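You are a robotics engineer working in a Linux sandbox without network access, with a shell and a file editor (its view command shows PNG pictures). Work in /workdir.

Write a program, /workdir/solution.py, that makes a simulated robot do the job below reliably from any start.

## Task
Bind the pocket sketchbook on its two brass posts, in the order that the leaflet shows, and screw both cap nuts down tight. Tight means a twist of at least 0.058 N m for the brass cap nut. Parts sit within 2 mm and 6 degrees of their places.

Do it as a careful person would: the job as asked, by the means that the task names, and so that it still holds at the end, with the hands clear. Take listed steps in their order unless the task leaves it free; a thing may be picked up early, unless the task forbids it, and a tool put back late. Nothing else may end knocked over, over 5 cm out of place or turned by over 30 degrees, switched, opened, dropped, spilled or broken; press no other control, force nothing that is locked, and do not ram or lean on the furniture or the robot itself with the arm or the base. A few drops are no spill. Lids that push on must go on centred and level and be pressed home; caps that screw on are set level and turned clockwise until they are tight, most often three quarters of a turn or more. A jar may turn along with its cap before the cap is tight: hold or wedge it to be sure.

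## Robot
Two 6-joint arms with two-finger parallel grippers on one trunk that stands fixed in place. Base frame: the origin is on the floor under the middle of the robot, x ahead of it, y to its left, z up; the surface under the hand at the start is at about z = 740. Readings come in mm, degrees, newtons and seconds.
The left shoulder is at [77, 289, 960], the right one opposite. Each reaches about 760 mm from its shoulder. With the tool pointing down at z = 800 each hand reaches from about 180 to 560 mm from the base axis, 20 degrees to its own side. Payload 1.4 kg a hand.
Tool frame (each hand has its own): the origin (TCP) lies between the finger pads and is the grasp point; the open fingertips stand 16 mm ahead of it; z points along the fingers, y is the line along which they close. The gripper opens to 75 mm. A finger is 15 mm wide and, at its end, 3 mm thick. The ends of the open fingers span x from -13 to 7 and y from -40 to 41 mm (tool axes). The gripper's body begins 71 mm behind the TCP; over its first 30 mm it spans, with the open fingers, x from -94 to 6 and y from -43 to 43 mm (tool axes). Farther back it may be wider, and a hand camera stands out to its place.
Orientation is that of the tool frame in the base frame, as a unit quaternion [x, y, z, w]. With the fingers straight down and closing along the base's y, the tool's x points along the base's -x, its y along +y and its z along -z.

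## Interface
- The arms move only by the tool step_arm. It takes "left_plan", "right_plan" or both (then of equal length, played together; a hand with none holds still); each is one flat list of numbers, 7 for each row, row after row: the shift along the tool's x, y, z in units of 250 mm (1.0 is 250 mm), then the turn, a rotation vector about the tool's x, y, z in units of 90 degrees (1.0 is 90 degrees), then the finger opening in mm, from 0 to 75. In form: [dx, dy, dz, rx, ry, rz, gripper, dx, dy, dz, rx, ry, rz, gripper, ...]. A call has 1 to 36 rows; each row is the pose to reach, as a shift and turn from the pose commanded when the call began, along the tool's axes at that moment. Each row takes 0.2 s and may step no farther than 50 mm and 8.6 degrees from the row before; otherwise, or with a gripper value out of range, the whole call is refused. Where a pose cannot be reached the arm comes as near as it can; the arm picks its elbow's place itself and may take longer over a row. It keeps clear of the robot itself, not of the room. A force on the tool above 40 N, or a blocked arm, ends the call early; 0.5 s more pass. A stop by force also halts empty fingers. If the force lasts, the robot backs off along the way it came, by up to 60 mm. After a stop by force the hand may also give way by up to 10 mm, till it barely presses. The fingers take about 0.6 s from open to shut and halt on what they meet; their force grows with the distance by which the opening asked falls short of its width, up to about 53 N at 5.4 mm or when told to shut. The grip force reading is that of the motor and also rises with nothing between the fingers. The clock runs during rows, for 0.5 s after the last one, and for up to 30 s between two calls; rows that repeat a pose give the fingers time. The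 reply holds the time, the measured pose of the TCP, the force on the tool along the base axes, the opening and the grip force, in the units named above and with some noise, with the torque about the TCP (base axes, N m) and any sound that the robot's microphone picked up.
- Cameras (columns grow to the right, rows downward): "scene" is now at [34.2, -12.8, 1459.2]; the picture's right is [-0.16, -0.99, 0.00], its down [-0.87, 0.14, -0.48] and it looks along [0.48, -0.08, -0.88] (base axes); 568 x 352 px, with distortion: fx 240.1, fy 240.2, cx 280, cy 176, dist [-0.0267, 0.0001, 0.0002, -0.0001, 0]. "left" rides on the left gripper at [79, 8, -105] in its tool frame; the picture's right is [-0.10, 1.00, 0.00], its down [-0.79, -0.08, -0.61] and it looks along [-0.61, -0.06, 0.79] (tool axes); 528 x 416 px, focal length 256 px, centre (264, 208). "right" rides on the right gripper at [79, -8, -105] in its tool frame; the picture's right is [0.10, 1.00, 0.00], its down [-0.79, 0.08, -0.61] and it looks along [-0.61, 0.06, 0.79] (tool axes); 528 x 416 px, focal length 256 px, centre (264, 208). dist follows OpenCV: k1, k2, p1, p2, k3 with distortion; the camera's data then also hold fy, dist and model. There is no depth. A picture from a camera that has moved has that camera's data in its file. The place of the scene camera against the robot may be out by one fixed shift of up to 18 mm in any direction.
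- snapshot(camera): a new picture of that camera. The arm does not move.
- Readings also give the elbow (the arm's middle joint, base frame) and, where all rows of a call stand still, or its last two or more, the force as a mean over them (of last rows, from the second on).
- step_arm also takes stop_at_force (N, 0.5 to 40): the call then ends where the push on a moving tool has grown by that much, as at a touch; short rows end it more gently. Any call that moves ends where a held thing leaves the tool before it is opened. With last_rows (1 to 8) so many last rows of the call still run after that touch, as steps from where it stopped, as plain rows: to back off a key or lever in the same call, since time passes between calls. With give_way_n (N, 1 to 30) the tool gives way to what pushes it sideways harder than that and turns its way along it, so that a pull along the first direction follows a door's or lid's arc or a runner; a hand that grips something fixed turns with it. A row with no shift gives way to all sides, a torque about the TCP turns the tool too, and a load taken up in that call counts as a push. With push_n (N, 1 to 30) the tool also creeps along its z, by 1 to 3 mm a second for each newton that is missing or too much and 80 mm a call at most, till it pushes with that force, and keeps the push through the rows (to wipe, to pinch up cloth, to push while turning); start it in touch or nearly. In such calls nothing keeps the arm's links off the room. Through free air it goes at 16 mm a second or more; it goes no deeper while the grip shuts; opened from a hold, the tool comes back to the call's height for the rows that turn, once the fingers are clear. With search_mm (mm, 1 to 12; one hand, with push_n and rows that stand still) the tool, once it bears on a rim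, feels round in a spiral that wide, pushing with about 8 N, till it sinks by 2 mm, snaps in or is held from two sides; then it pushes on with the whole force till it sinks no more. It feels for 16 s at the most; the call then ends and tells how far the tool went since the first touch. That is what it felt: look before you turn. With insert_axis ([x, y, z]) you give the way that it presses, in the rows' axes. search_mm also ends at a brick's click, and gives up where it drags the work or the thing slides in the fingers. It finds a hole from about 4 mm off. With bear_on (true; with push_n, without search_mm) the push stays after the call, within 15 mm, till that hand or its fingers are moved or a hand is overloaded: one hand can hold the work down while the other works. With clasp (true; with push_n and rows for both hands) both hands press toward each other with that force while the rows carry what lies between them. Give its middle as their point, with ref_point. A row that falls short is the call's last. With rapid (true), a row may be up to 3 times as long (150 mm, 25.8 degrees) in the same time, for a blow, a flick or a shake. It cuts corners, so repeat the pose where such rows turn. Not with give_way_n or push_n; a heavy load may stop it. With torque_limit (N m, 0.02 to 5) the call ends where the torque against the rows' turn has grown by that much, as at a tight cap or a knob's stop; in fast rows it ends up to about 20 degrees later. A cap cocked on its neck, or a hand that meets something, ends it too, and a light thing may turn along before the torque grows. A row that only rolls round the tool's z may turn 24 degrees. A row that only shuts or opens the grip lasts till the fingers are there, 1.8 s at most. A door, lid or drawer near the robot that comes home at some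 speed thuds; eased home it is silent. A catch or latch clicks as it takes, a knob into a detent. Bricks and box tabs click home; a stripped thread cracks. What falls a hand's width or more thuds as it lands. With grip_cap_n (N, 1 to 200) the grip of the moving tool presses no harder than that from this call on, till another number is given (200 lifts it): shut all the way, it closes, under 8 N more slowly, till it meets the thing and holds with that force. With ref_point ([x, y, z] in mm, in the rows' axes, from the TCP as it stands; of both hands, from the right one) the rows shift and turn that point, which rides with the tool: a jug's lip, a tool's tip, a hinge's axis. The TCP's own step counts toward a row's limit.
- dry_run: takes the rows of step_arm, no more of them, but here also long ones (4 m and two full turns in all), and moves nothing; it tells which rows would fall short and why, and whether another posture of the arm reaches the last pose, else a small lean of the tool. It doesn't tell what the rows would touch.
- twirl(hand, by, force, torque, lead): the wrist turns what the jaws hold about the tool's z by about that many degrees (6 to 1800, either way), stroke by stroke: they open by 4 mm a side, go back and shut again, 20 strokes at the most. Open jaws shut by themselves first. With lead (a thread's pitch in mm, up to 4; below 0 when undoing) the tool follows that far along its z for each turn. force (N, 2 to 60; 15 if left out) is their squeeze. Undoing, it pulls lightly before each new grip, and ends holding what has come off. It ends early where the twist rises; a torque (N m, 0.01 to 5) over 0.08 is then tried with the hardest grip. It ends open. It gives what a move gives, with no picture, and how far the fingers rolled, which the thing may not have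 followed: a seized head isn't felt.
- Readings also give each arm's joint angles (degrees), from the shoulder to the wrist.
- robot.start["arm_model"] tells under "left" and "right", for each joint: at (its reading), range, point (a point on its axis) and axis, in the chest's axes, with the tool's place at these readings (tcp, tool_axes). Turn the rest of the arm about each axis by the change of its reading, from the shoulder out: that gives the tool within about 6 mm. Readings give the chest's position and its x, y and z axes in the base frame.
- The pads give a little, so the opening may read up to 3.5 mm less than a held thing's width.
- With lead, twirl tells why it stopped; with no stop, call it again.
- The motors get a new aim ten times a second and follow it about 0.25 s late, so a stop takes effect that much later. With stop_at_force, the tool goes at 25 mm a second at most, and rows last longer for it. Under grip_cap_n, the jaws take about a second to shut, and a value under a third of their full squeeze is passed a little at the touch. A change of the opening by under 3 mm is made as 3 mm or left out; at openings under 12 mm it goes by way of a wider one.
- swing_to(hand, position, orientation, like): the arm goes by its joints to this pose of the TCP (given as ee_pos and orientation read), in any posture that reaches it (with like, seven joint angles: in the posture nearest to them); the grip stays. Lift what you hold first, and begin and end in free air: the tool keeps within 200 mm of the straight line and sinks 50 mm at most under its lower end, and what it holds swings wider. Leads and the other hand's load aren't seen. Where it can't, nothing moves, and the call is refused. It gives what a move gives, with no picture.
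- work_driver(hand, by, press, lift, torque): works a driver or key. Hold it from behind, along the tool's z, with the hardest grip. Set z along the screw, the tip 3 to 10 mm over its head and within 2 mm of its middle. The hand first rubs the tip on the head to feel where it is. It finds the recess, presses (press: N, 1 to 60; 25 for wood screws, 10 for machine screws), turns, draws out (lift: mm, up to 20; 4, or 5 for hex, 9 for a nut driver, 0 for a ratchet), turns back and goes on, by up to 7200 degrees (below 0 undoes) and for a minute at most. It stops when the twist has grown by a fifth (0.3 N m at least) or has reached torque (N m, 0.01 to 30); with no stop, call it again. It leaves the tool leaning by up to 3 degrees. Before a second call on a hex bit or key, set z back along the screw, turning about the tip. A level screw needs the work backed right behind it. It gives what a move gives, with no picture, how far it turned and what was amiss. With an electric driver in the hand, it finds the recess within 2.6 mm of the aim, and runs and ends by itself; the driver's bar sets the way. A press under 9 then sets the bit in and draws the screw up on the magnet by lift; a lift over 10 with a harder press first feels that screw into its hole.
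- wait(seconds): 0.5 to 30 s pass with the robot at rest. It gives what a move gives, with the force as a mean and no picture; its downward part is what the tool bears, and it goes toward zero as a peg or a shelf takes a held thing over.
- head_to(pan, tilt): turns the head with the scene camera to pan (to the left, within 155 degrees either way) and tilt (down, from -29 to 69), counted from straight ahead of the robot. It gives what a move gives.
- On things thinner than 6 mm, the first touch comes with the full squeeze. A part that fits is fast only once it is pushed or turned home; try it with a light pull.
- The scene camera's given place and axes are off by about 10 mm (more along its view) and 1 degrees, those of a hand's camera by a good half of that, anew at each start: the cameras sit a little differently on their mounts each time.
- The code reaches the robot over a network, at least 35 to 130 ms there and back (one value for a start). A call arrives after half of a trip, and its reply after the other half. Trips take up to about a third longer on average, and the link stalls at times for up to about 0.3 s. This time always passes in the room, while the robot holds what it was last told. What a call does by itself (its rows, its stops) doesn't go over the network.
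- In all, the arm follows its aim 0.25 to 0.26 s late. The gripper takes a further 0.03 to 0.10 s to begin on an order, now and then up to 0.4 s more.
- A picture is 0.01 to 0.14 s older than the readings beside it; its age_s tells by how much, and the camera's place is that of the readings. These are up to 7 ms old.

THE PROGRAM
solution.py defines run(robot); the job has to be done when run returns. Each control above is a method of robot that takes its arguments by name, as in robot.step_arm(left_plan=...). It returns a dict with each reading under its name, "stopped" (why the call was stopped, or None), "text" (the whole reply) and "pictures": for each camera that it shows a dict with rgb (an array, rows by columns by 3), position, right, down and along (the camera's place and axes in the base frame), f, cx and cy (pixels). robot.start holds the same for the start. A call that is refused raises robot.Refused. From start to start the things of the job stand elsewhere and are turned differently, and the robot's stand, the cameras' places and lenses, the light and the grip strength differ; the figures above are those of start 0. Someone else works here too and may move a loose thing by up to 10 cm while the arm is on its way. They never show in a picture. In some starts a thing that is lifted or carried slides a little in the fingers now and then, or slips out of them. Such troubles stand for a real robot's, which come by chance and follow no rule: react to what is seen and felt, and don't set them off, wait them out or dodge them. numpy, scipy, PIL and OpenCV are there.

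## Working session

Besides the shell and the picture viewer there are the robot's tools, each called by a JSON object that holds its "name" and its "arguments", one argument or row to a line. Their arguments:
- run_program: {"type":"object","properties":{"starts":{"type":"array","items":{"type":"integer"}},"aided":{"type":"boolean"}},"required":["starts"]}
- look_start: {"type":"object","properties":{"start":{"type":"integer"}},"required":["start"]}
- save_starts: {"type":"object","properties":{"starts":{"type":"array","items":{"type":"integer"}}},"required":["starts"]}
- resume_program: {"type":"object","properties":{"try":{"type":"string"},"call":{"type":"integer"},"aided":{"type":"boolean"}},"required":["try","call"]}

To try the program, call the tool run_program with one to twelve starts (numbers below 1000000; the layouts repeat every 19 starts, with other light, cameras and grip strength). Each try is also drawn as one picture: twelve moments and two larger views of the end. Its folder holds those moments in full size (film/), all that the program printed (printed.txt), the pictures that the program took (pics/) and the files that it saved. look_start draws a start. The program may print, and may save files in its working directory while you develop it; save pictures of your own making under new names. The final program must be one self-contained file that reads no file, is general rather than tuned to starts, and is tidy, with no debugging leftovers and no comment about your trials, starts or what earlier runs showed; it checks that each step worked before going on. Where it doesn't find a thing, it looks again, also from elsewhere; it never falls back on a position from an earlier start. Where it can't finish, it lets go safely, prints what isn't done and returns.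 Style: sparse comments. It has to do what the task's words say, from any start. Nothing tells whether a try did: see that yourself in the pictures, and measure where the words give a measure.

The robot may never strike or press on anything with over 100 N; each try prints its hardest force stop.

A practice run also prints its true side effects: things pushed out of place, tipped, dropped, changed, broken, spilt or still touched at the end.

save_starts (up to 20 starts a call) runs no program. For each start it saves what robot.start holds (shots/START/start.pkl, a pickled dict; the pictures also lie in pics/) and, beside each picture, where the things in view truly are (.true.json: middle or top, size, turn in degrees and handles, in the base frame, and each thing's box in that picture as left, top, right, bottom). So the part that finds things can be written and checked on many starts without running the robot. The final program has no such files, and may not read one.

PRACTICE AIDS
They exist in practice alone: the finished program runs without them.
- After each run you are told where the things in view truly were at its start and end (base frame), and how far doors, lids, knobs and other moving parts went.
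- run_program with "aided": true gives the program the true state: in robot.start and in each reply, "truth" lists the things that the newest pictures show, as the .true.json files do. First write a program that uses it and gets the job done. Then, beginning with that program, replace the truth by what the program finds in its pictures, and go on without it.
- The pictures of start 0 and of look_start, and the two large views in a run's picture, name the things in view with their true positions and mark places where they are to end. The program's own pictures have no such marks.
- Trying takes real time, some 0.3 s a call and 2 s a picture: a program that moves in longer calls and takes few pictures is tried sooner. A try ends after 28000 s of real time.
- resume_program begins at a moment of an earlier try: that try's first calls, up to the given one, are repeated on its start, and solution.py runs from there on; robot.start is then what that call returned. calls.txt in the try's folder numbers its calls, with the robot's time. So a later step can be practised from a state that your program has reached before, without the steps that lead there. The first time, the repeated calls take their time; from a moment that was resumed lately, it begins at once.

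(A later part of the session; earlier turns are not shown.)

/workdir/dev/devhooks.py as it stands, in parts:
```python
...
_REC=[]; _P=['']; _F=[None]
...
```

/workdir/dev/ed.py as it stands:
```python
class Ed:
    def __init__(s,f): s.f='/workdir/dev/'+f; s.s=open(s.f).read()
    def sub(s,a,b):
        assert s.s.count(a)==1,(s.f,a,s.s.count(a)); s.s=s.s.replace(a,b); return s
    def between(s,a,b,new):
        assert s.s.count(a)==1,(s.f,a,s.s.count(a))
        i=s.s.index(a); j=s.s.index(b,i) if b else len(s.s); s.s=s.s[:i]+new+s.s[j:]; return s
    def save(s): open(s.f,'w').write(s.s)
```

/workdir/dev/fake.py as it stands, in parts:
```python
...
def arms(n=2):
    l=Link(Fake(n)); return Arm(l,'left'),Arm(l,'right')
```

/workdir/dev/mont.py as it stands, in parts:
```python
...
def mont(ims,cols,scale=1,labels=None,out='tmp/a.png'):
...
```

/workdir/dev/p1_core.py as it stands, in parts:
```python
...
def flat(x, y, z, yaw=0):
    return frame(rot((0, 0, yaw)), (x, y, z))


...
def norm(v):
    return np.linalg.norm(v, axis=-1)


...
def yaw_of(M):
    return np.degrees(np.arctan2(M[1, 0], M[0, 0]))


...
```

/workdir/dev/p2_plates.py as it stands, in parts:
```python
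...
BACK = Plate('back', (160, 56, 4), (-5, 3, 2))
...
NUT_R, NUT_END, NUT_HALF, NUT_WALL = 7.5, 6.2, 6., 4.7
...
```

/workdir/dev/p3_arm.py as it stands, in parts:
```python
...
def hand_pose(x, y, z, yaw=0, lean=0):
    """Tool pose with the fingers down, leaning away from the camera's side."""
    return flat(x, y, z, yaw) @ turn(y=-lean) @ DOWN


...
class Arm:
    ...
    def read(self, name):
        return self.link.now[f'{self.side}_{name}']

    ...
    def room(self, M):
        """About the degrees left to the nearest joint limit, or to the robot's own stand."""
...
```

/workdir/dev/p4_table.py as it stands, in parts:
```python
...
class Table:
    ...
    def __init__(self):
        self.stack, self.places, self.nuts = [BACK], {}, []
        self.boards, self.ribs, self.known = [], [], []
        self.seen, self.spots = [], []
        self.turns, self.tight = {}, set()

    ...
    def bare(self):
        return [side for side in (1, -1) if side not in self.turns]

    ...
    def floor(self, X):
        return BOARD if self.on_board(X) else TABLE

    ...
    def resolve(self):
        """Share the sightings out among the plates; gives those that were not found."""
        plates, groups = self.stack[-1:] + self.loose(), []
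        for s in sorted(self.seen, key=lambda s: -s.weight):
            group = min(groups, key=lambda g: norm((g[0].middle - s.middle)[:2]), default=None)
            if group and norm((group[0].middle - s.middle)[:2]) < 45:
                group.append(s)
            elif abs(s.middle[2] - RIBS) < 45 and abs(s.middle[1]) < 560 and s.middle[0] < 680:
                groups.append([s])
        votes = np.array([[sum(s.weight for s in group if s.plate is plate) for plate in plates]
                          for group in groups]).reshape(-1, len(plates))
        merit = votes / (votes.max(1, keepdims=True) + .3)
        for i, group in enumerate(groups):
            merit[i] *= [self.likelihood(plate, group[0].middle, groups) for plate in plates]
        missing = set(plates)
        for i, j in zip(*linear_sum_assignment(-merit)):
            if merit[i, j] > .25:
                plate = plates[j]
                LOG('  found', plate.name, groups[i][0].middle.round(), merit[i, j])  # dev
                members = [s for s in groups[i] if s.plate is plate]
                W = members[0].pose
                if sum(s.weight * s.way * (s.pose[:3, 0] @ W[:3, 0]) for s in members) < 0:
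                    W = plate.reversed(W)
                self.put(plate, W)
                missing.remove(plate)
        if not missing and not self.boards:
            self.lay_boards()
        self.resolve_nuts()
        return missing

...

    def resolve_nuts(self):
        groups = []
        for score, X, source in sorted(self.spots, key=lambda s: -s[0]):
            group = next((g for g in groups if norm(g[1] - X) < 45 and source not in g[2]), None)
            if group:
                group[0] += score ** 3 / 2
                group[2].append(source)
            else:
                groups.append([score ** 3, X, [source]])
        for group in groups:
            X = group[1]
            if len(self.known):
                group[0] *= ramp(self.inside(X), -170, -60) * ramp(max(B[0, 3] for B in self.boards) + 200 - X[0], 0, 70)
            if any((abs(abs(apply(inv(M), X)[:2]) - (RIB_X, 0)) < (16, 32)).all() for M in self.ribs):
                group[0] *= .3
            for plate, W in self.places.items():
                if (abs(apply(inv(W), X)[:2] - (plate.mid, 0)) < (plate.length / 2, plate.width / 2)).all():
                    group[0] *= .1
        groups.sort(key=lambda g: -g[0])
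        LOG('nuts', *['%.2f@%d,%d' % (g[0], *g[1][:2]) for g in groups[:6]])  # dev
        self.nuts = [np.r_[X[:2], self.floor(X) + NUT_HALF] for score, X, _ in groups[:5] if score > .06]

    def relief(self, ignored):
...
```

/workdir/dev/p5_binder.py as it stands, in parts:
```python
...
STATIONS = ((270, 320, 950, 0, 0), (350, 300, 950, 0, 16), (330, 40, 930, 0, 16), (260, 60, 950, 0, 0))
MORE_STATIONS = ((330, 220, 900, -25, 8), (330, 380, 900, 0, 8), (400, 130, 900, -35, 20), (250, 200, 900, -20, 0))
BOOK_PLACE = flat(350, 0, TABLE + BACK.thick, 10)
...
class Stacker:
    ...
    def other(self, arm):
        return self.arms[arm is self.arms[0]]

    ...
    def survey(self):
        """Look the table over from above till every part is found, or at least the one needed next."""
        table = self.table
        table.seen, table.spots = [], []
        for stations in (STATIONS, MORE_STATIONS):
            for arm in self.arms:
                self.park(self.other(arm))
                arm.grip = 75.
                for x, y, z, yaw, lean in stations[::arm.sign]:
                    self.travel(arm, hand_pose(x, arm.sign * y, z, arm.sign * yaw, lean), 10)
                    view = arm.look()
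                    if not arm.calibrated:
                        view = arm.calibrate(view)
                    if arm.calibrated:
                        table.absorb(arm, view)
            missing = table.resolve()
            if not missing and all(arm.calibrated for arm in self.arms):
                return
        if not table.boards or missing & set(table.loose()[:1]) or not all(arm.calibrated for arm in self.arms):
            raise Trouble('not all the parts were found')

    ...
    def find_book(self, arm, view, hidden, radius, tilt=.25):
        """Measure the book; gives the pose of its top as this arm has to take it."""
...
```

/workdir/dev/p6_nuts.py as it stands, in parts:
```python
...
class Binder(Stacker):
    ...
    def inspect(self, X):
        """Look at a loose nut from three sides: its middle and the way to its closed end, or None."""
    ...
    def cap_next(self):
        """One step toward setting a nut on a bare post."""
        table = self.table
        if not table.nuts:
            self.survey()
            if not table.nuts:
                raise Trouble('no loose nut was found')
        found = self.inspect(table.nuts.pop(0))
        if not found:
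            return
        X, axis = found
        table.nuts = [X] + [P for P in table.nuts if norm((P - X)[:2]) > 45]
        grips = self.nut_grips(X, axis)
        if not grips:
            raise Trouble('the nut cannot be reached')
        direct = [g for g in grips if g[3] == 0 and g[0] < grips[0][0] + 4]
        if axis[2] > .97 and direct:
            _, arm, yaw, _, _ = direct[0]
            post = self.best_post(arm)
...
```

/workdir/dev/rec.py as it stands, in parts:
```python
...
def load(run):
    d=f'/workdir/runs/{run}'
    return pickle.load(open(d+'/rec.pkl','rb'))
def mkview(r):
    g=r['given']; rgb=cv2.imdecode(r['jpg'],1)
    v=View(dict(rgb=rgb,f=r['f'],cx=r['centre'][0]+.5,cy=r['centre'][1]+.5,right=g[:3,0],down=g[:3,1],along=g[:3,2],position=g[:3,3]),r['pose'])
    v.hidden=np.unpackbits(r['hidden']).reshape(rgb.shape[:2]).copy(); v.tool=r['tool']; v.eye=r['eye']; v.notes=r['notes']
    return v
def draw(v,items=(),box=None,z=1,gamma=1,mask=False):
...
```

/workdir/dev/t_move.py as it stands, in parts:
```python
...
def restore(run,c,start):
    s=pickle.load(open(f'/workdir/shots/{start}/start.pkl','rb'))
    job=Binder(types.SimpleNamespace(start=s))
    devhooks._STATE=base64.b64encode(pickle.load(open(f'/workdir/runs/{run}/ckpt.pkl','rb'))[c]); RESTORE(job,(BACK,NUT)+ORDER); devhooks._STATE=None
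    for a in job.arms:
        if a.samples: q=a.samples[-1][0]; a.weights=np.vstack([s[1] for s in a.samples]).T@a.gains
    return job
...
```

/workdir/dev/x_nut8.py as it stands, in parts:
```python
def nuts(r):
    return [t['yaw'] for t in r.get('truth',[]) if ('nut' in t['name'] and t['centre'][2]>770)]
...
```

```bash
cd /workdir/dev && python3 - <<'E'
from ed import Ed
e=Ed('p4_table.py')
e.sub("""        self.nuts = [np.r_[X[:2], self.floor(X) + NUT_HALF] for score, X, _ in groups[:5] if score > .06]
""","""        self.nuts = [np.r_[X[:2], self.floor(X) + NUT_HALF] for score, X, _ in groups[:5] if score > .05]
        return sum(score > .3 for score, _, _ in groups) >= len(self.bare())
""")
e.sub("""    def resolve_nuts(self):
""","""    def resolve_nuts(self):
        \"\"\"List the likely places of loose nuts; tells whether enough of them showed clearly.\"\"\"
""")
e.sub("""        self.resolve_nuts()
        return missing""","""        return missing""")
e.sub("""                group[0] *= .3
""","""                group[0] *= .3
            group[0] *= .4 ** sum(norm((X - P)[:2]) < 30 for P in self.no_nuts)
""")
e.sub("self.seen, self.spots = [], []","self.seen, self.spots, self.no_nuts = [], [], []")
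e.save()
e=Ed('p5_binder.py')
e.sub("if not missing and all(arm.calibrated for arm in self.arms):","if table.resolve_nuts() and not missing and all(arm.calibrated for arm in self.arms):")
e.sub("MORE_STATIONS = ((330, 220, 900, -25, 8), (330, 380, 900, 0, 8), (400, 130, 900, -35, 20), (250, 200, 900, -20, 0))",
      "MORE_STATIONS = ((260, 400, 890, 10, -8), (430, 390, 890, 5, 16), (380, 240, 890, -15, 12), (400, 110, 890, -35, 20),\n                 (260, 150, 890, -30, -8))")
e.save()
e=Ed('p6_nuts.py')
e.sub("""        found = self.inspect(table.nuts.pop(0))
        if not found:
            return
""","""        X = table.nuts.pop(0)
        found = self.inspect(X)
        if not found:
            return table.no_nuts.append(X)
""")
e.save()
E
cat > t_book.py <<'E'
from t_move import *
a=arms()[0]
print([round(a.room(hand_pose(x,y,z,yaw,lean)),1) for x,y,z,yaw,lean in STATIONS+MORE_STATIONS])
ims=[];idx=[]
rng=np.random.default_rng(1)
for n in (3,7,9):
    run=f'033_start{n}'; R=load(run); log=open(f'/workdir/runs/{run}/log.txt').read().split('\n')
    l=next(l for l in log if ' clamp ' in l); p=int(l.split()[0][1:]); c=int(l.split()[1][1:])
    CK=pickle.load(open(f'/workdir/runs/{run}/ckpt.pkl','rb')); ck=max(k for k in CK if k<c)
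    job=restore(run,ck,n); t=job.table
    for i in (p-2,p-1,p,p+1):
        v=mkview(R[i]); v.n=0; devhooks._P[0]=str(i); arm=job.arms[R[i]['side']=='right']; arm.level_by=lambda *a:None
        job.other(arm).holding_down=i>p
        W0=t.places[BACK]
        for k in range(4):
            devhooks._REC[:]=[dict(notes=[])]
            t.places[BACK]=W0@flat(*rng.normal(0,7,2),0,rng.normal(0,3)) if k<3 else W0
            try: W=job.find_book(arm,v,v.hidden,24,1.5); print('     ->',W[:3,3],yaw_of(W))
            except Trouble as e: print(e)
        ims.append(draw(v,[(k['M'],k['rows'],k.get('found')) for t_,k in devhooks._REC[0]['notes'][-1:]],(120,0,420,280),1.3,.8)); idx.append(i)
mont(ims,4,1,idx)
E
python3 t_book.py | cut -c1-120
```

```text
[np.float64(17.5), np.float64(33.0), np.float64(29.4), np.float64(15.4), np.float64(25.0), np.float64(42.6), np.float64(
125 book 0.88 0.95 0.71 5 [-6.41 -5.79  0.6   0.76 -2.64 -0.92]
     -> [350.63   5.3  778.6 ] 100.16987602741438
125 book 0.81 0.84 0.73 5 [ 4.93 -6.62  0.76  0.63 -1.99 -1.24]
     -> [350.67   5.16 778.76] 100.20472222812883
125 book 0.76 0.79 0.69 5 [-0.39 -4.21  0.8   0.77 -2.05 -1.03]
     -> [350.66   5.13 778.8 ] 100.16919079472441
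125 book 0.76 0.8 0.66 5 [-4.06 -0.14  0.77  0.82 -2.18  0.06]
     -> [350.65   5.14 778.77] 100.1619463289269
126 book 0.9 0.93 0.81 1 [ 0.8  -4.77  1.13  0.21  0.46 -0.49]
     -> [354.59   8.88 779.13] 101.30846530972056
126 book 0.96 0.99 0.9 3 [ 0.67 -3.55 -1.12  0.6  -1.96  2.56]
     -> [356.08   1.47 776.88] 101.26736171471687
126 book 0.84 0.84 0.84 5 [ 0.05 -4.94  1.51 -0.02  0.28  2.15]
     -> [354.5   10.06 779.51] 101.43019262076108
126 book 0.85 0.87 0.81 5 [ 4.45 -4.7   1.54 -0.32  0.19  1.38]
     -> [354.49  10.35 779.54] 101.54579667355135
127 book 0.81 0.78 0.88 5 [-0.91  3.74 -1.17  1.91  1.23 -2.14]
     -> [353.87   3.7  776.83] 99.45405610806849
127 book 0.76 0.77 0.75 5 [ 2.11 -7.61  0.35  0.74  0.15 -3.31]
     -> [352.83  10.6  778.35] 101.25337425445356
127 book 0.87 0.84 0.94 5 [ 9.15 15.22 -1.69  1.17 -0.62 -0.74]
     -> [354.55   0.47 776.31] 100.27503974623802
127 book 0.83 0.79 0.92 5 [-6.25  1.73 -0.94  0.42  1.29  0.68]
     -> [354.05   3.88 777.06] 102.2317934986708
128 book 0.89 0.92 0.81 1 [ 5.3   3.12  1.23  0.22  1.85 -0.48]
     -> [348.99   5.15 779.23] 102.4067525209339
128 book 0.89 0.92 0.82 1 [-12.75  12.23   1.29   0.23   1.89   1.29]
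     -> [348.97   5.15 779.29] 102.39473002239833
128 book 0.89 0.93 0.8 1 [-11.96   0.59   1.32   0.28   1.84  -1.81]
     -> [348.97   5.15 779.32] 102.4174369050773
128 book 0.88 0.92 0.8 1 [2.33 4.71 1.36 0.3  1.89 0.15]
     -> [348.95   5.16 779.36] 102.39153205815202
126 book 0.75 0.88 0.45 5 [ 3.8  11.46  0.43  0.6  -0.6  -0.38]
     -> [351.32 -10.23 778.43] 99.6674159793973
126 book 0.74 0.87 0.44 5 [-0.97  8.53  0.44  0.63 -0.57  2.16]
     -> [351.31 -10.23 778.44] 99.65657345981526
126 book 0.73 0.88 0.4 5 [ 0.6   6.57  0.38  0.72 -0.61  0.41]
     -> [351.32 -10.19 778.38] 99.65616831915943
126 book 0.73 0.88 0.4 5 [ 0.13 -0.03  0.39  0.66 -0.6   0.1 ]
     -> [351.31 -10.2  778.39] 99.64968726866702
127 book 0.94 0.97 0.89 2 [ 8.05 18.78  0.71 -0.89  0.93 -3.72]
     -> [331.22  -4.26 778.71] 94.39931007469737
127 book 0.86 0.93 0.69 5 [ 7.13 12.32 -1.68 -0.78 -0.49 -6.25]
     -> [331.04  -2.4  776.32] 94.36230676979488
127 book 0.82 0.84 0.77 5 [ 7.45 14.65 -1.38 -0.17 -0.54 -3.84]
     -> [331.66 -11.4  776.62] 94.30169704570427
127 book 0.84 0.9 0.71 5 [11.36 18.7  -1.94 -0.9  -0.68 -5.29]
     -> [330.97  -2.14 776.06] 94.36745476350671
128 book 0.91 0.9 0.93 1 [-3.61  8.37  1.45 -0.3   1.53 -2.73]
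     -> [330.12  -0.04 779.45] 94.37282024279256
128 book 0.95 0.97 0.91 1 [-3.12  9.63  0.62 -0.18  0.85  0.78]
     -> [330.27  -5.3  778.62] 94.20218941921927
128 book 0.94 0.96 0.9 1 [-3.49 -1.14  0.6  -0.15  0.84  2.77]
     -> [330.26  -5.36 778.6 ] 94.19494157897282
128 book 0.91 0.9 0.94 1 [ 2.2   0.71  1.49 -0.3   1.52 -0.  ]
     -> [330.1    0.01 779.49] 94.36136380815583
129 book 0.84 0.87 0.79 5 [  0.23 -11.1    0.9   -0.3    0.97   6.59]
     -> [340.36  -7.02 778.9 ] 99.54578638593422
129 book 0.84 0.86 0.82 5 [ -8.05 -15.73   1.02  -0.27   1.01  10.12]
     -> [340.31  -6.97 779.02] 99.53101590571609
129 book 0.86 0.88 0.82 5 [ -9.2  -18.32   1.1   -0.18   1.05   6.03]
     -> [340.26  -6.94 779.1 ] 99.49317452972456
129 book 0.85 0.88 0.78 5 [-7.81 -9.73  0.84 -0.31  0.92  5.21]
     -> [340.39  -7.04 778.84] 99.57335310590452
160 book 0.87 0.95 0.67 5 [ 5.64 -5.66  0.26  1.77 -0.43 -0.73]
     -> [353.11   6.45 778.26] 100.158138999842
160 book 0.86 0.95 0.66 5 [-6.37  1.58  0.44  1.75 -0.27  4.51]
     -> [353.14   6.46 778.44] 100.18926640169413
160 book 0.87 0.96 0.65 5 [ 0.93  2.78  0.27  1.64 -0.45 -2.29]
     -> [353.09   6.46 778.27] 100.15875718752903
160 book 0.85 0.95 0.62 5 [ 0.03 -0.3   0.28  1.7  -0.42  0.02]
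     -> [353.09   6.44 778.28] 100.14678737887687
161 book 0.95 0.99 0.86 3 [-1.37 11.54 -1.02  0.78  0.35  3.99]
     -> [352.79   7.11 776.98] 100.54867935654529
161 book 0.94 0.98 0.84 1 [-5.16 -4.77 -0.97  0.75  0.31  2.33]
     -> [352.77   7.26 777.03] 100.55660315177664
161 book 0.93 0.97 0.84 1 [ 0.66 -2.97 -1.06  0.75  0.29 -0.99]
     -> [352.8    7.12 776.94] 100.56124811010734
161 book 0.93 0.97 0.84 1 [ 0.67  0.18 -1.06  0.75  0.32  0.41]
     -> [352.8    7.07 776.94] 100.55620300264043
162 book 0.94 0.95 0.92 1 [-2.04 -1.07  0.32  0.93  1.05  0.19]
     -> [351.32  10.95 778.32] 100.46961568322754
162 book 0.95 0.95 0.94 5 [ 6.5  -5.9   0.3   0.9   1.13  6.64]
     -> [351.32  10.81 778.3 ] 100.45531595644499
162 book 0.96 0.97 0.96 3 [ 0.19  0.68 -0.7   1.09  0.31  4.07]
     -> [352.06   6.18 777.3 ] 100.35451216356077
162 book 0.98 0.98 0.97 1 [-0.66  0.9  -0.7   1.11  0.25 -0.21]
     -> [352.04   6.25 777.3 ] 100.34712637724154
163 book 0.89 0.9 0.85 1 [-1.26  6.42  0.94 -0.25  0.02 -2.78]
     -> [350.13   6.7  778.94] 100.15895559603446
163 book 0.93 0.99 0.8 2 [ 1.46 -2.9   0.9   0.34  0.72 -4.52]
     -> [350.05   6.66 778.9 ] 99.48492234161357
163 book 0.93 0.99 0.79 1 [-2.56  7.85  0.92  0.34  0.64  3.7 ]
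     -> [350.04   6.65 778.92] 99.50474460916685
163 book 0.93 0.98 0.81 1 [ 0.71  1.83  0.78  0.3   0.65 -0.83]
     -> [350.11   6.62 778.78] 99.51942471579707
```

View /workdir/tmp/a.png

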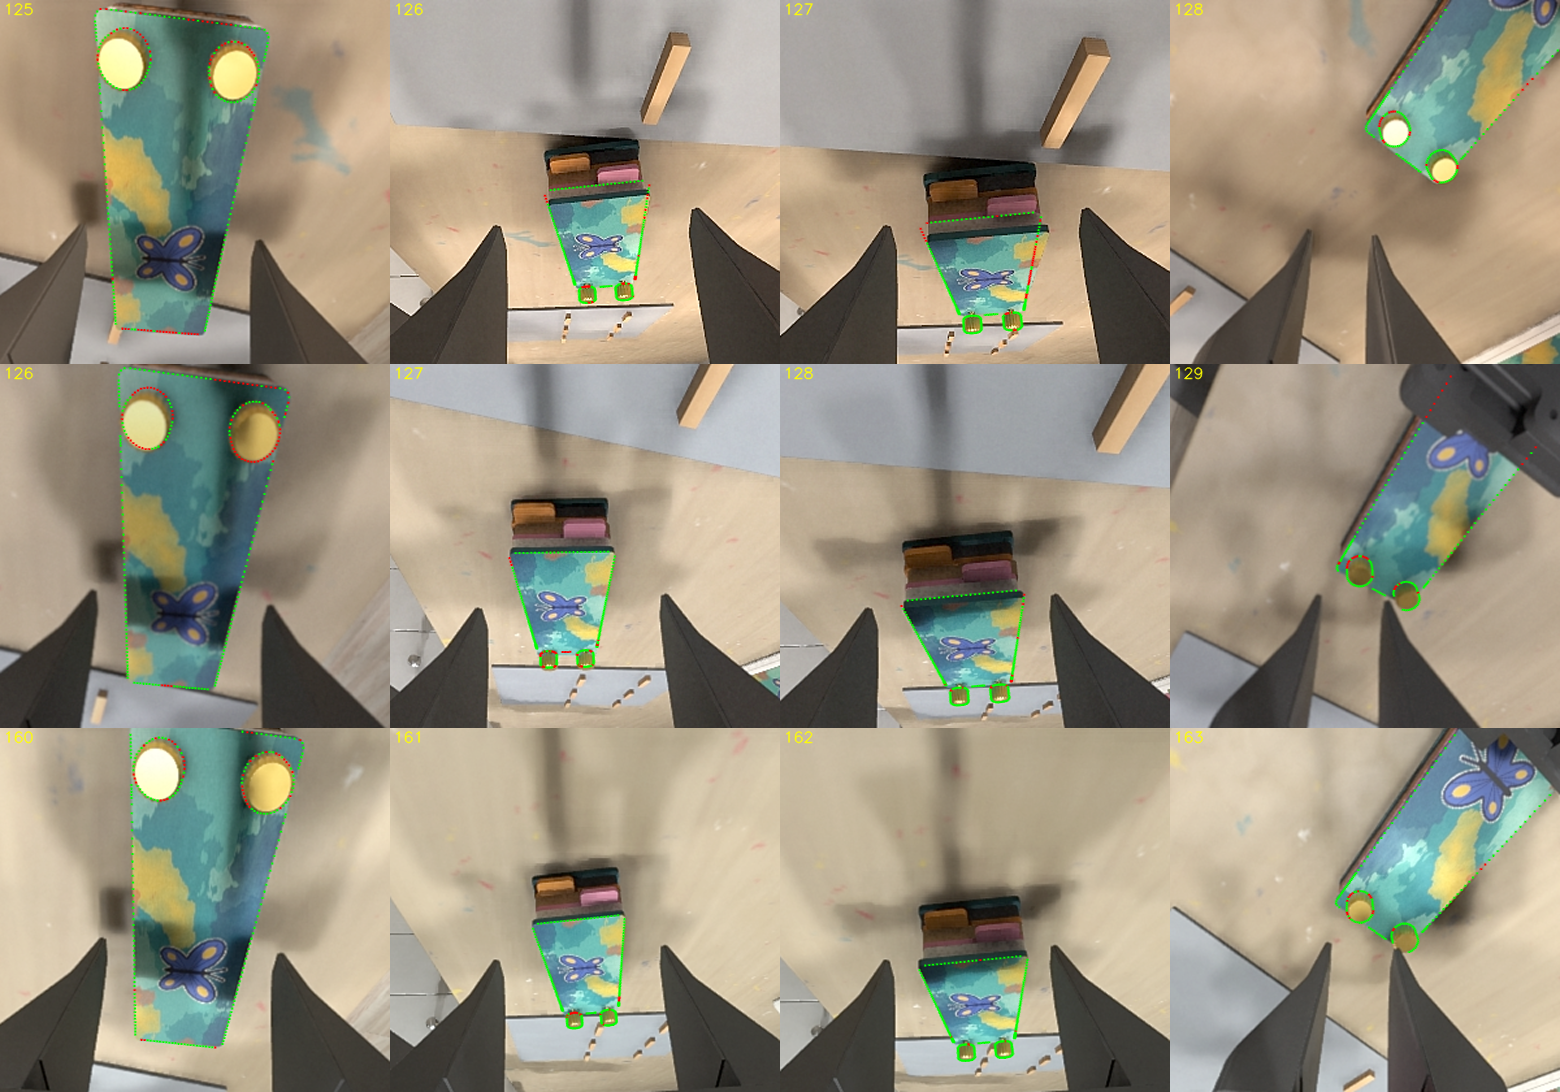

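```bash
cd /workdir; ls; wc -l dev/p*.py
```

```text
dev
pics
runs
shots
solution.py
start0
tmp
  226 dev/p1_core.py
  287 dev/p2_plates.py
  280 dev/p3_arm.py
  220 dev/p4_table.py
  445 dev/p5_binder.py
  405 dev/p6_nuts.py
 1863 total
```

```bash
cd /workdir; cat dev/p1_core.py; cat dev/build.py; cat dev/devhooks.py
```

```text
"""Bind the pocket sketchbook: stack six parts on the two posts and screw both cap nuts down."""
from types import SimpleNamespace

import cv2
import numpy as np
from scipy.optimize import linear_sum_assignment
from scipy.spatial.transform import Rotation

UP = np.array([0., 0., 1.])


# ---------------------------------------------------------------- geometry (mm, degrees)

def frame(R=np.eye(3), t=(0, 0, 0)):
    M = np.eye(4)
    M[:3, :3], M[:3, 3] = R, t
    return M


def rot(v):
    return cv2.Rodrigues(np.radians(np.asarray(v, float)))[0]


def rotvec(R):
    return Rotation.from_matrix(R[:3, :3]).as_rotvec(degrees=True)


def shift(x=0, y=0, z=0):
    return frame(t=(x, y, z))


def turn(x=0, y=0, z=0):
    return frame(rot((x, y, z)))


def flat(x, y, z, yaw=0):
    return frame(rot((0, 0, yaw)), (x, y, z))


def inv(M):
    return frame(M[:3, :3].T, -M[:3, :3].T @ M[:3, 3])


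def apply(M, X):
    return np.asarray(X, float) @ M[:3, :3].T + M[:3, 3]


def norm(v):
    return np.linalg.norm(v, axis=-1)


def unit(v):
    return v / np.maximum(norm(v), 1e-9)[..., None]


def wrap(a):
    return (a + 180) % 360 - 180


def yaw_of(M):
    return np.degrees(np.arctan2(M[1, 0], M[0, 0]))


def tilt_of(M):
    return np.degrees(np.arccos(np.clip(M[2, 2], -1, 1)))


def levelled(M, z=None):
    return flat(M[0, 3], M[1, 3], M[2, 3] if z is None else z, yaw_of(M))


def twist(M):
    return np.r_[M[:3, 3], rotvec(M)]


def untwist(d):
    return frame(rot(d[3:]), d[:3])


def ramp(x, low, high):
    return np.clip((x - low) / (high - low), 0, 1)


# ---------------------------------------------------------------- edge models and their fit to a picture
# A model has a row for each edge sample: point, tangent, direction away from the plain side.

def line(a, b, out, step):
    a, b = np.asarray(a, float), np.asarray(b, float)
    n = max(1, int(round(norm(b - a) / step)))
    X = a + (np.arange(n)[:, None] + .5) / n * (b - a)
    return np.c_[X, np.tile(unit(b - a), (n, 1)), np.tile(out, (n, 1))]


def arc(centre, radius, angles, sense=1):
    a = np.radians(angles)
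    radial = np.c_[np.cos(a), np.sin(a), 0 * a]
    return np.c_[centre + radius * radial, np.cross(UP, radial), sense * radial]


class View:
    """A picture, the pose of its camera, and the pixels that the hand hides."""

    def __init__(self, pic, pose=None):
        self.f, self.centre = pic['f'], np.array([pic['cx'], pic['cy']]) - .5
        rgb = np.ascontiguousarray(pic['rgb'][..., :3], np.uint8)
        if pic.get('dist') is not None:
            K = np.array([[self.f, 0, self.centre[0]], [0, pic.get('fy', self.f), self.centre[1]], [0, 0, 1]])
            square = K.copy()
            square[1, 1] = self.f
            rgb = cv2.undistort(rgb, K, np.array(pic['dist'], float), None, square)
        self.rgb = rgb.astype(np.float32)
        self.log = np.log(self.rgb + 30)
        axes = Rotation.from_matrix(np.array([pic['right'], pic['down'], pic['along']]).T).as_matrix()
        self.given = frame(axes, pic['position'])
        self.pose = self.given if pose is None else pose
        self.hidden = np.zeros(rgb.shape[:2], np.uint8)

    def pixels(self, X):
        return X[..., :2] / np.maximum(X[..., 2:], 1) * self.f + self.centre

    def project(self, X):
        return self.pixels(apply(inv(self.pose), X))

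    def ray(self, uv):
        d = (np.asarray(uv, float) - self.centre) / self.f
        return np.concatenate([d, np.ones_like(d[..., :1])], -1) @ self.pose[:3, :3].T

    def on_level(self, uv, z):
        d = self.ray(uv)
        return self.pose[:3, 3] + d * (z - self.pose[2, 3]) / np.minimum(d[..., 2:], -1e-3)

    def sample(self, image, uv, how=cv2.INTER_LINEAR):
        shape = uv.shape[:-1]
        uv = uv.reshape(shape[0], -1, 2).astype(np.float32)
        out = cv2.remap(image, uv, None, how, borderMode=cv2.BORDER_REPLICATE)
        return out.reshape(shape + image.shape[2:])

    def sees(self, uv, hidden=None):
        h, w = self.hidden.shape
        inside = (uv[..., 0] > 2) & (uv[..., 1] > 2) & (uv[..., 0] < w - 3) & (uv[..., 1] < h - 3)
        return inside & (self.sample(self.hidden if hidden is None else hidden, uv, cv2.INTER_NEAREST) == 0)

    def cover(self, mask, X, margin):
        """Mark the convex hull of camera-frame points in a mask."""
        hull = cv2.convexHull(np.clip(self.pixels(X), -3000, 3000).round().astype(np.int32))
        cv2.fillConvexPoly(mask, hull, 1)
        cv2.polylines(mask, [hull], True, 1, 2 * margin + 1)
        return mask

    def trace(self, M, model):
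        """Pixels and outward normals of a model at the camera-frame pose M."""
        X = apply(M, model[:, :3])
        uv = self.pixels(X)
        along = self.pixels(X + .1 * model[:, 3:6] @ M[:3, :3].T) - uv
        out = self.pixels(X + .1 * model[:, 6:9] @ M[:3, :3].T) - uv
        n = unit(along[:, ::-1] * [1, -1])
        return uv, n * np.where((n * out).sum(1) < 0, -1, 1)[:, None]

    def edges(self, uv, n, reach, plain):
        """Offsets of the edges along each normal, weighted by strength and by an even surface behind them."""
        s = np.arange(-reach - plain - 1, reach + 1.6, .5)
        P = uv[:, None] + s[:, None] * n[:, None]
        side = (n[:, ::-1] * [1, -1])[:, None]
        profile = sum(self.sample(self.rgb, P + k * side, cv2.INTER_CUBIC) for k in (-1, 0, 1)) / 3
        change = profile[:, 2:] - profile[:, :-2]
        g, contrast = norm(change), norm(change / (profile[:, 1:-1] + 30))
        m = int(2 * plain) + 1
        low, mid, high, strength = g[:, m - 1:-2], g[:, m:-1], g[:, m + 1:], contrast[:, m:-1]
        behind = np.max([contrast[:, m - k:-1 - k] for k in range(4, m)], 0)
        weight = ramp(strength, .03, .13) * strength ** 2 / (strength ** 2 + 3 * behind ** 2 + 1e-9)
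        weight *= (mid >= low) & (mid > high)
        offset = s[m + 1:-2] + .25 * (low - high) / np.minimum(low - 2 * mid + high, -1e-6)
        best = np.argsort(-weight, 1)[:, :4]
        return np.take_along_axis(offset, best, 1), np.take_along_axis(weight, best, 1)

    def fit(self, M, model, reach, sigma, prior=None, hidden=None, plain=5):
        """Refine a camera-frame pose; sigma is the prior's spread along and about the model's axes.
        Returns the pose and, per sample, 1 (on an edge), 0 (not on one) or nan (out of sight)."""
        prior = M if prior is None else prior
        info = np.diag(1 / np.array(sigma, float) ** 2)
        for span, widths in ((reach, np.geomspace(reach / 1.5, .9, 7)), (2.5, (.9, .6, .45, .4, .4))):
            rows = model(M) if callable(model) else model
            uv, n = self.trace(M, rows)
            seen = self.sees(uv, hidden)
            found = np.full(len(rows), np.nan)
            if seen.sum() < 4:
                return M, found
            uv, n, X = uv[seen], n[seen], rows[seen, :3]
            offset, weight = self.edges(uv, n, span, plain)
            for width in widths:
                Xc = apply(M, X)
                r = offset - ((self.pixels(Xc) - uv) * n).sum(1)[:, None]
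                w = weight * np.exp(-.5 * (r / width) ** 2)
                w /= w.sum(1, keepdims=True) + .1
                pull = np.c_[n, -(n * Xc[:, :2]).sum(1) / Xc[:, 2]] * self.f / Xc[:, 2:] @ M[:3, :3]
                J = np.c_[pull, np.radians(np.cross(X, pull))] / (1.5 * width)
                H = J.T @ (J * w.sum(1)[:, None]) + info
                b = J.T @ (w * r).sum(1) / (1.5 * width) + info @ twist(inv(M) @ prior)
                M = M @ untwist(np.linalg.solve(H, b))
            found[seen] = ((weight > .08) & (abs(r) < .7)).any(1)
        return M, found

    def align(self, poses, model, radius, hidden=None, darker=False):
        """Of these poses, each moved about in the picture, the one that lies best on edges."""
        image = cv2.GaussianBlur(self.log, (0, 0), 1.5)
        gx, gy = cv2.Sobel(image, -1, 1, 0, scale=1 / 8), cv2.Sobel(image, -1, 0, 1, scale=1 / 8)
        steps = np.arange(-radius, radius + .1, 2.)
        moves = np.stack(np.meshgrid(steps, steps), -1).reshape(-1, 2)
        best = (-1, poses[0])
        for M in poses:
            uv, n = self.trace(M, model)
            P = uv + moves[:, None]
            g = self.sample(gx, P) * n[:, :1] + self.sample(gy, P) * n[:, 1:]
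            g = g.sum(2) / 1.7 if darker else norm(g)
            seen = self.sees(P, hidden)
            score = (np.clip(g, -.1, .12) * seen).sum(1) / (seen.sum(1) + .2 * len(uv))
            k = score.argmax()
            if score[k] > best[0]:
                depth = apply(M, model[:, :3])[:, 2].mean()
                best = score[k], shift(*moves[k] * depth / self.f) @ M
        return best[1]


def share(found):
    seen = np.isfinite(found)
    return found[seen].mean() if seen.any() else 0.
import sys,re,glob
final='final' in sys.argv
extra=[a for a in sys.argv[1:] if a.endswith('.py')]
out=[]
for f in sorted(glob.glob('/workdir/dev/p[0-9]_*.py'))+extra:
    L=[l for l in open(f).read().split('\n') if not re.match(r'from p\d_\w+ import',l) and not (final and l.rstrip().endswith('# dev'))]
    out.append('\n'.join(L).strip('\n'))
s='\n\n\n'.join(out)+'\n'
if not final: s=open('/workdir/dev/devhooks.py').read()+s.replace("        reply = getattr(self.robot, name)(**args)\n","        self.n = getattr(self,'n',0)+1\n        reply = getattr(self.robot, name)(**args)\n")
for a in sys.argv[1:]:
    if '@' in a:
        import pickle,base64
        r,c=a.split('@'); s=s.replace('_STATE=None','_STATE=%r'%base64.b64encode(pickle.load(open(f'/workdir/runs/{r}/ckpt.pkl','rb'))[int(c)]))
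if 'quick' in sys.argv: s=s.replace('_b.QUICK=False','_b.QUICK=True')
if 'stack' in sys.argv: s=s.replace('_b.QUICK=False','_b.QUICK="stack"')
compile(s,'solution.py','exec')
open('/workdir/solution.py','w').write(s); print(len(s.split('\n')),'lines')
import pickle as _pk, builtins as _b
import numpy as _np
_np.set_printoptions(suppress=True,linewidth=220,precision=2)
_REC=[]; _P=['']; _F=[None]
def LOG(*a):
    if _F[0] is None: _F[0]=open('log.txt','w') if _STATE is not False and '__file__' in globals() and 'solution' in __file__ else __import__('sys').stdout
    print(_P[0],*[round(float(x),2) if isinstance(x,(float,_np.floating)) else x for x in a],flush=True,file=_F[0])
def REC(arm,view):
    import cv2
    _REC.append(dict(side=arm.side,jpg=cv2.imencode('.png',view.rgb.astype('uint8'))[1],f=view.f,centre=view.centre,given=view.given,pose=view.pose,tool=view.tool,eye=arm.eye,hidden=_np.packbits(view.hidden),opening=arm.read('opening'),notes=[]))
    view.n=len(_REC)-1
    _P[0]='p%d c%d'%(view.n,getattr(arm.link,'n',0))
def NOTE(view,tag,**k):
    if hasattr(view,'n') and view.n<len(_REC): _REC[view.n]['notes'].append((tag,k))
_CK={}; _STATE=None; _b.QUICK=False
def _enc(job):
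    t=job.table; nm=lambda p:p and getattr(p,'name',p)
    T={k:v for k,v in vars(t).items() if k not in('seen','spots','nut')}
    T['stack']=[p.name for p in t.stack]; T['places']={p.name:W for p,W in t.places.items()}
    A=[{k:(nm(v) if k=='load' else v) for k,v in vars(a).items() if k!='link'} for a in job.arms]
    J={k:v for k,v in vars(job).items() if k not in('link','table','arms')}
    return _pk.dumps((T,A,J,job.link.n))
def CKPT(job):
    _CK[job.link.n]=_enc(job); LOG('CKPT',job.link.n,'t',job.link.now['time'],__import__('time').strftime('%H:%M:%S'))
def RESTORE(job,plates):
    if not _STATE: return False
    import base64
    T,A,J,n=_pk.loads(base64.b64decode(_STATE)); P={p.name:p for p in plates}
    T['stack']=[P[k] for k in T['stack']]; T['places']={P[k]:W for k,W in T['places'].items()}
    T['nuts']=[N[:3,3] if N.ndim==2 else N for N in T['nuts']]
    vars(job.table).update(T); vars(job).update(J); job.link.n=n
    for a,d in zip(job.arms,A):
        d['load']=P.get(d['load'],d['load']); vars(a).update(d)
    return True
def SAVE():
    _pk.dump(_REC,open('rec.pkl','wb')); _pk.dump(_CK,open('ckpt.pkl','wb'))
_b.CKPT,_b.RESTORE=CKPT,RESTORE
_b.LOG,_b.REC,_b.NOTE,_b.SAVE=LOG,REC,NOTE,SAVE
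def PATCH(robot):
    P=robot.start.setdefault('pictures',{})
    for s in('left','right'):
        P.setdefault(s,dict(rgb=_np.zeros((8,8,3),'uint8'),f=1,cx=0,cy=0,right=[1,0,0],down=[0,1,0],along=[0,0,1],position=[0,0,0]))
_b.PATCH=PATCH

def TRUTH(job):
    return [(t['centre'],t['yaw'],t['tilt']) for t in job.link.now.get('truth',[]) if 'nut' in t['name'] and t['centre'][2]>770]
def TRACE():
    import traceback
    LOG(' < '.join(f'{f.name}' for f in traceback.extract_tb(__import__('sys').exc_info()[2])[::-1]))
_b.TRUTH,_b.TRACE=TRUTH,TRACE
```

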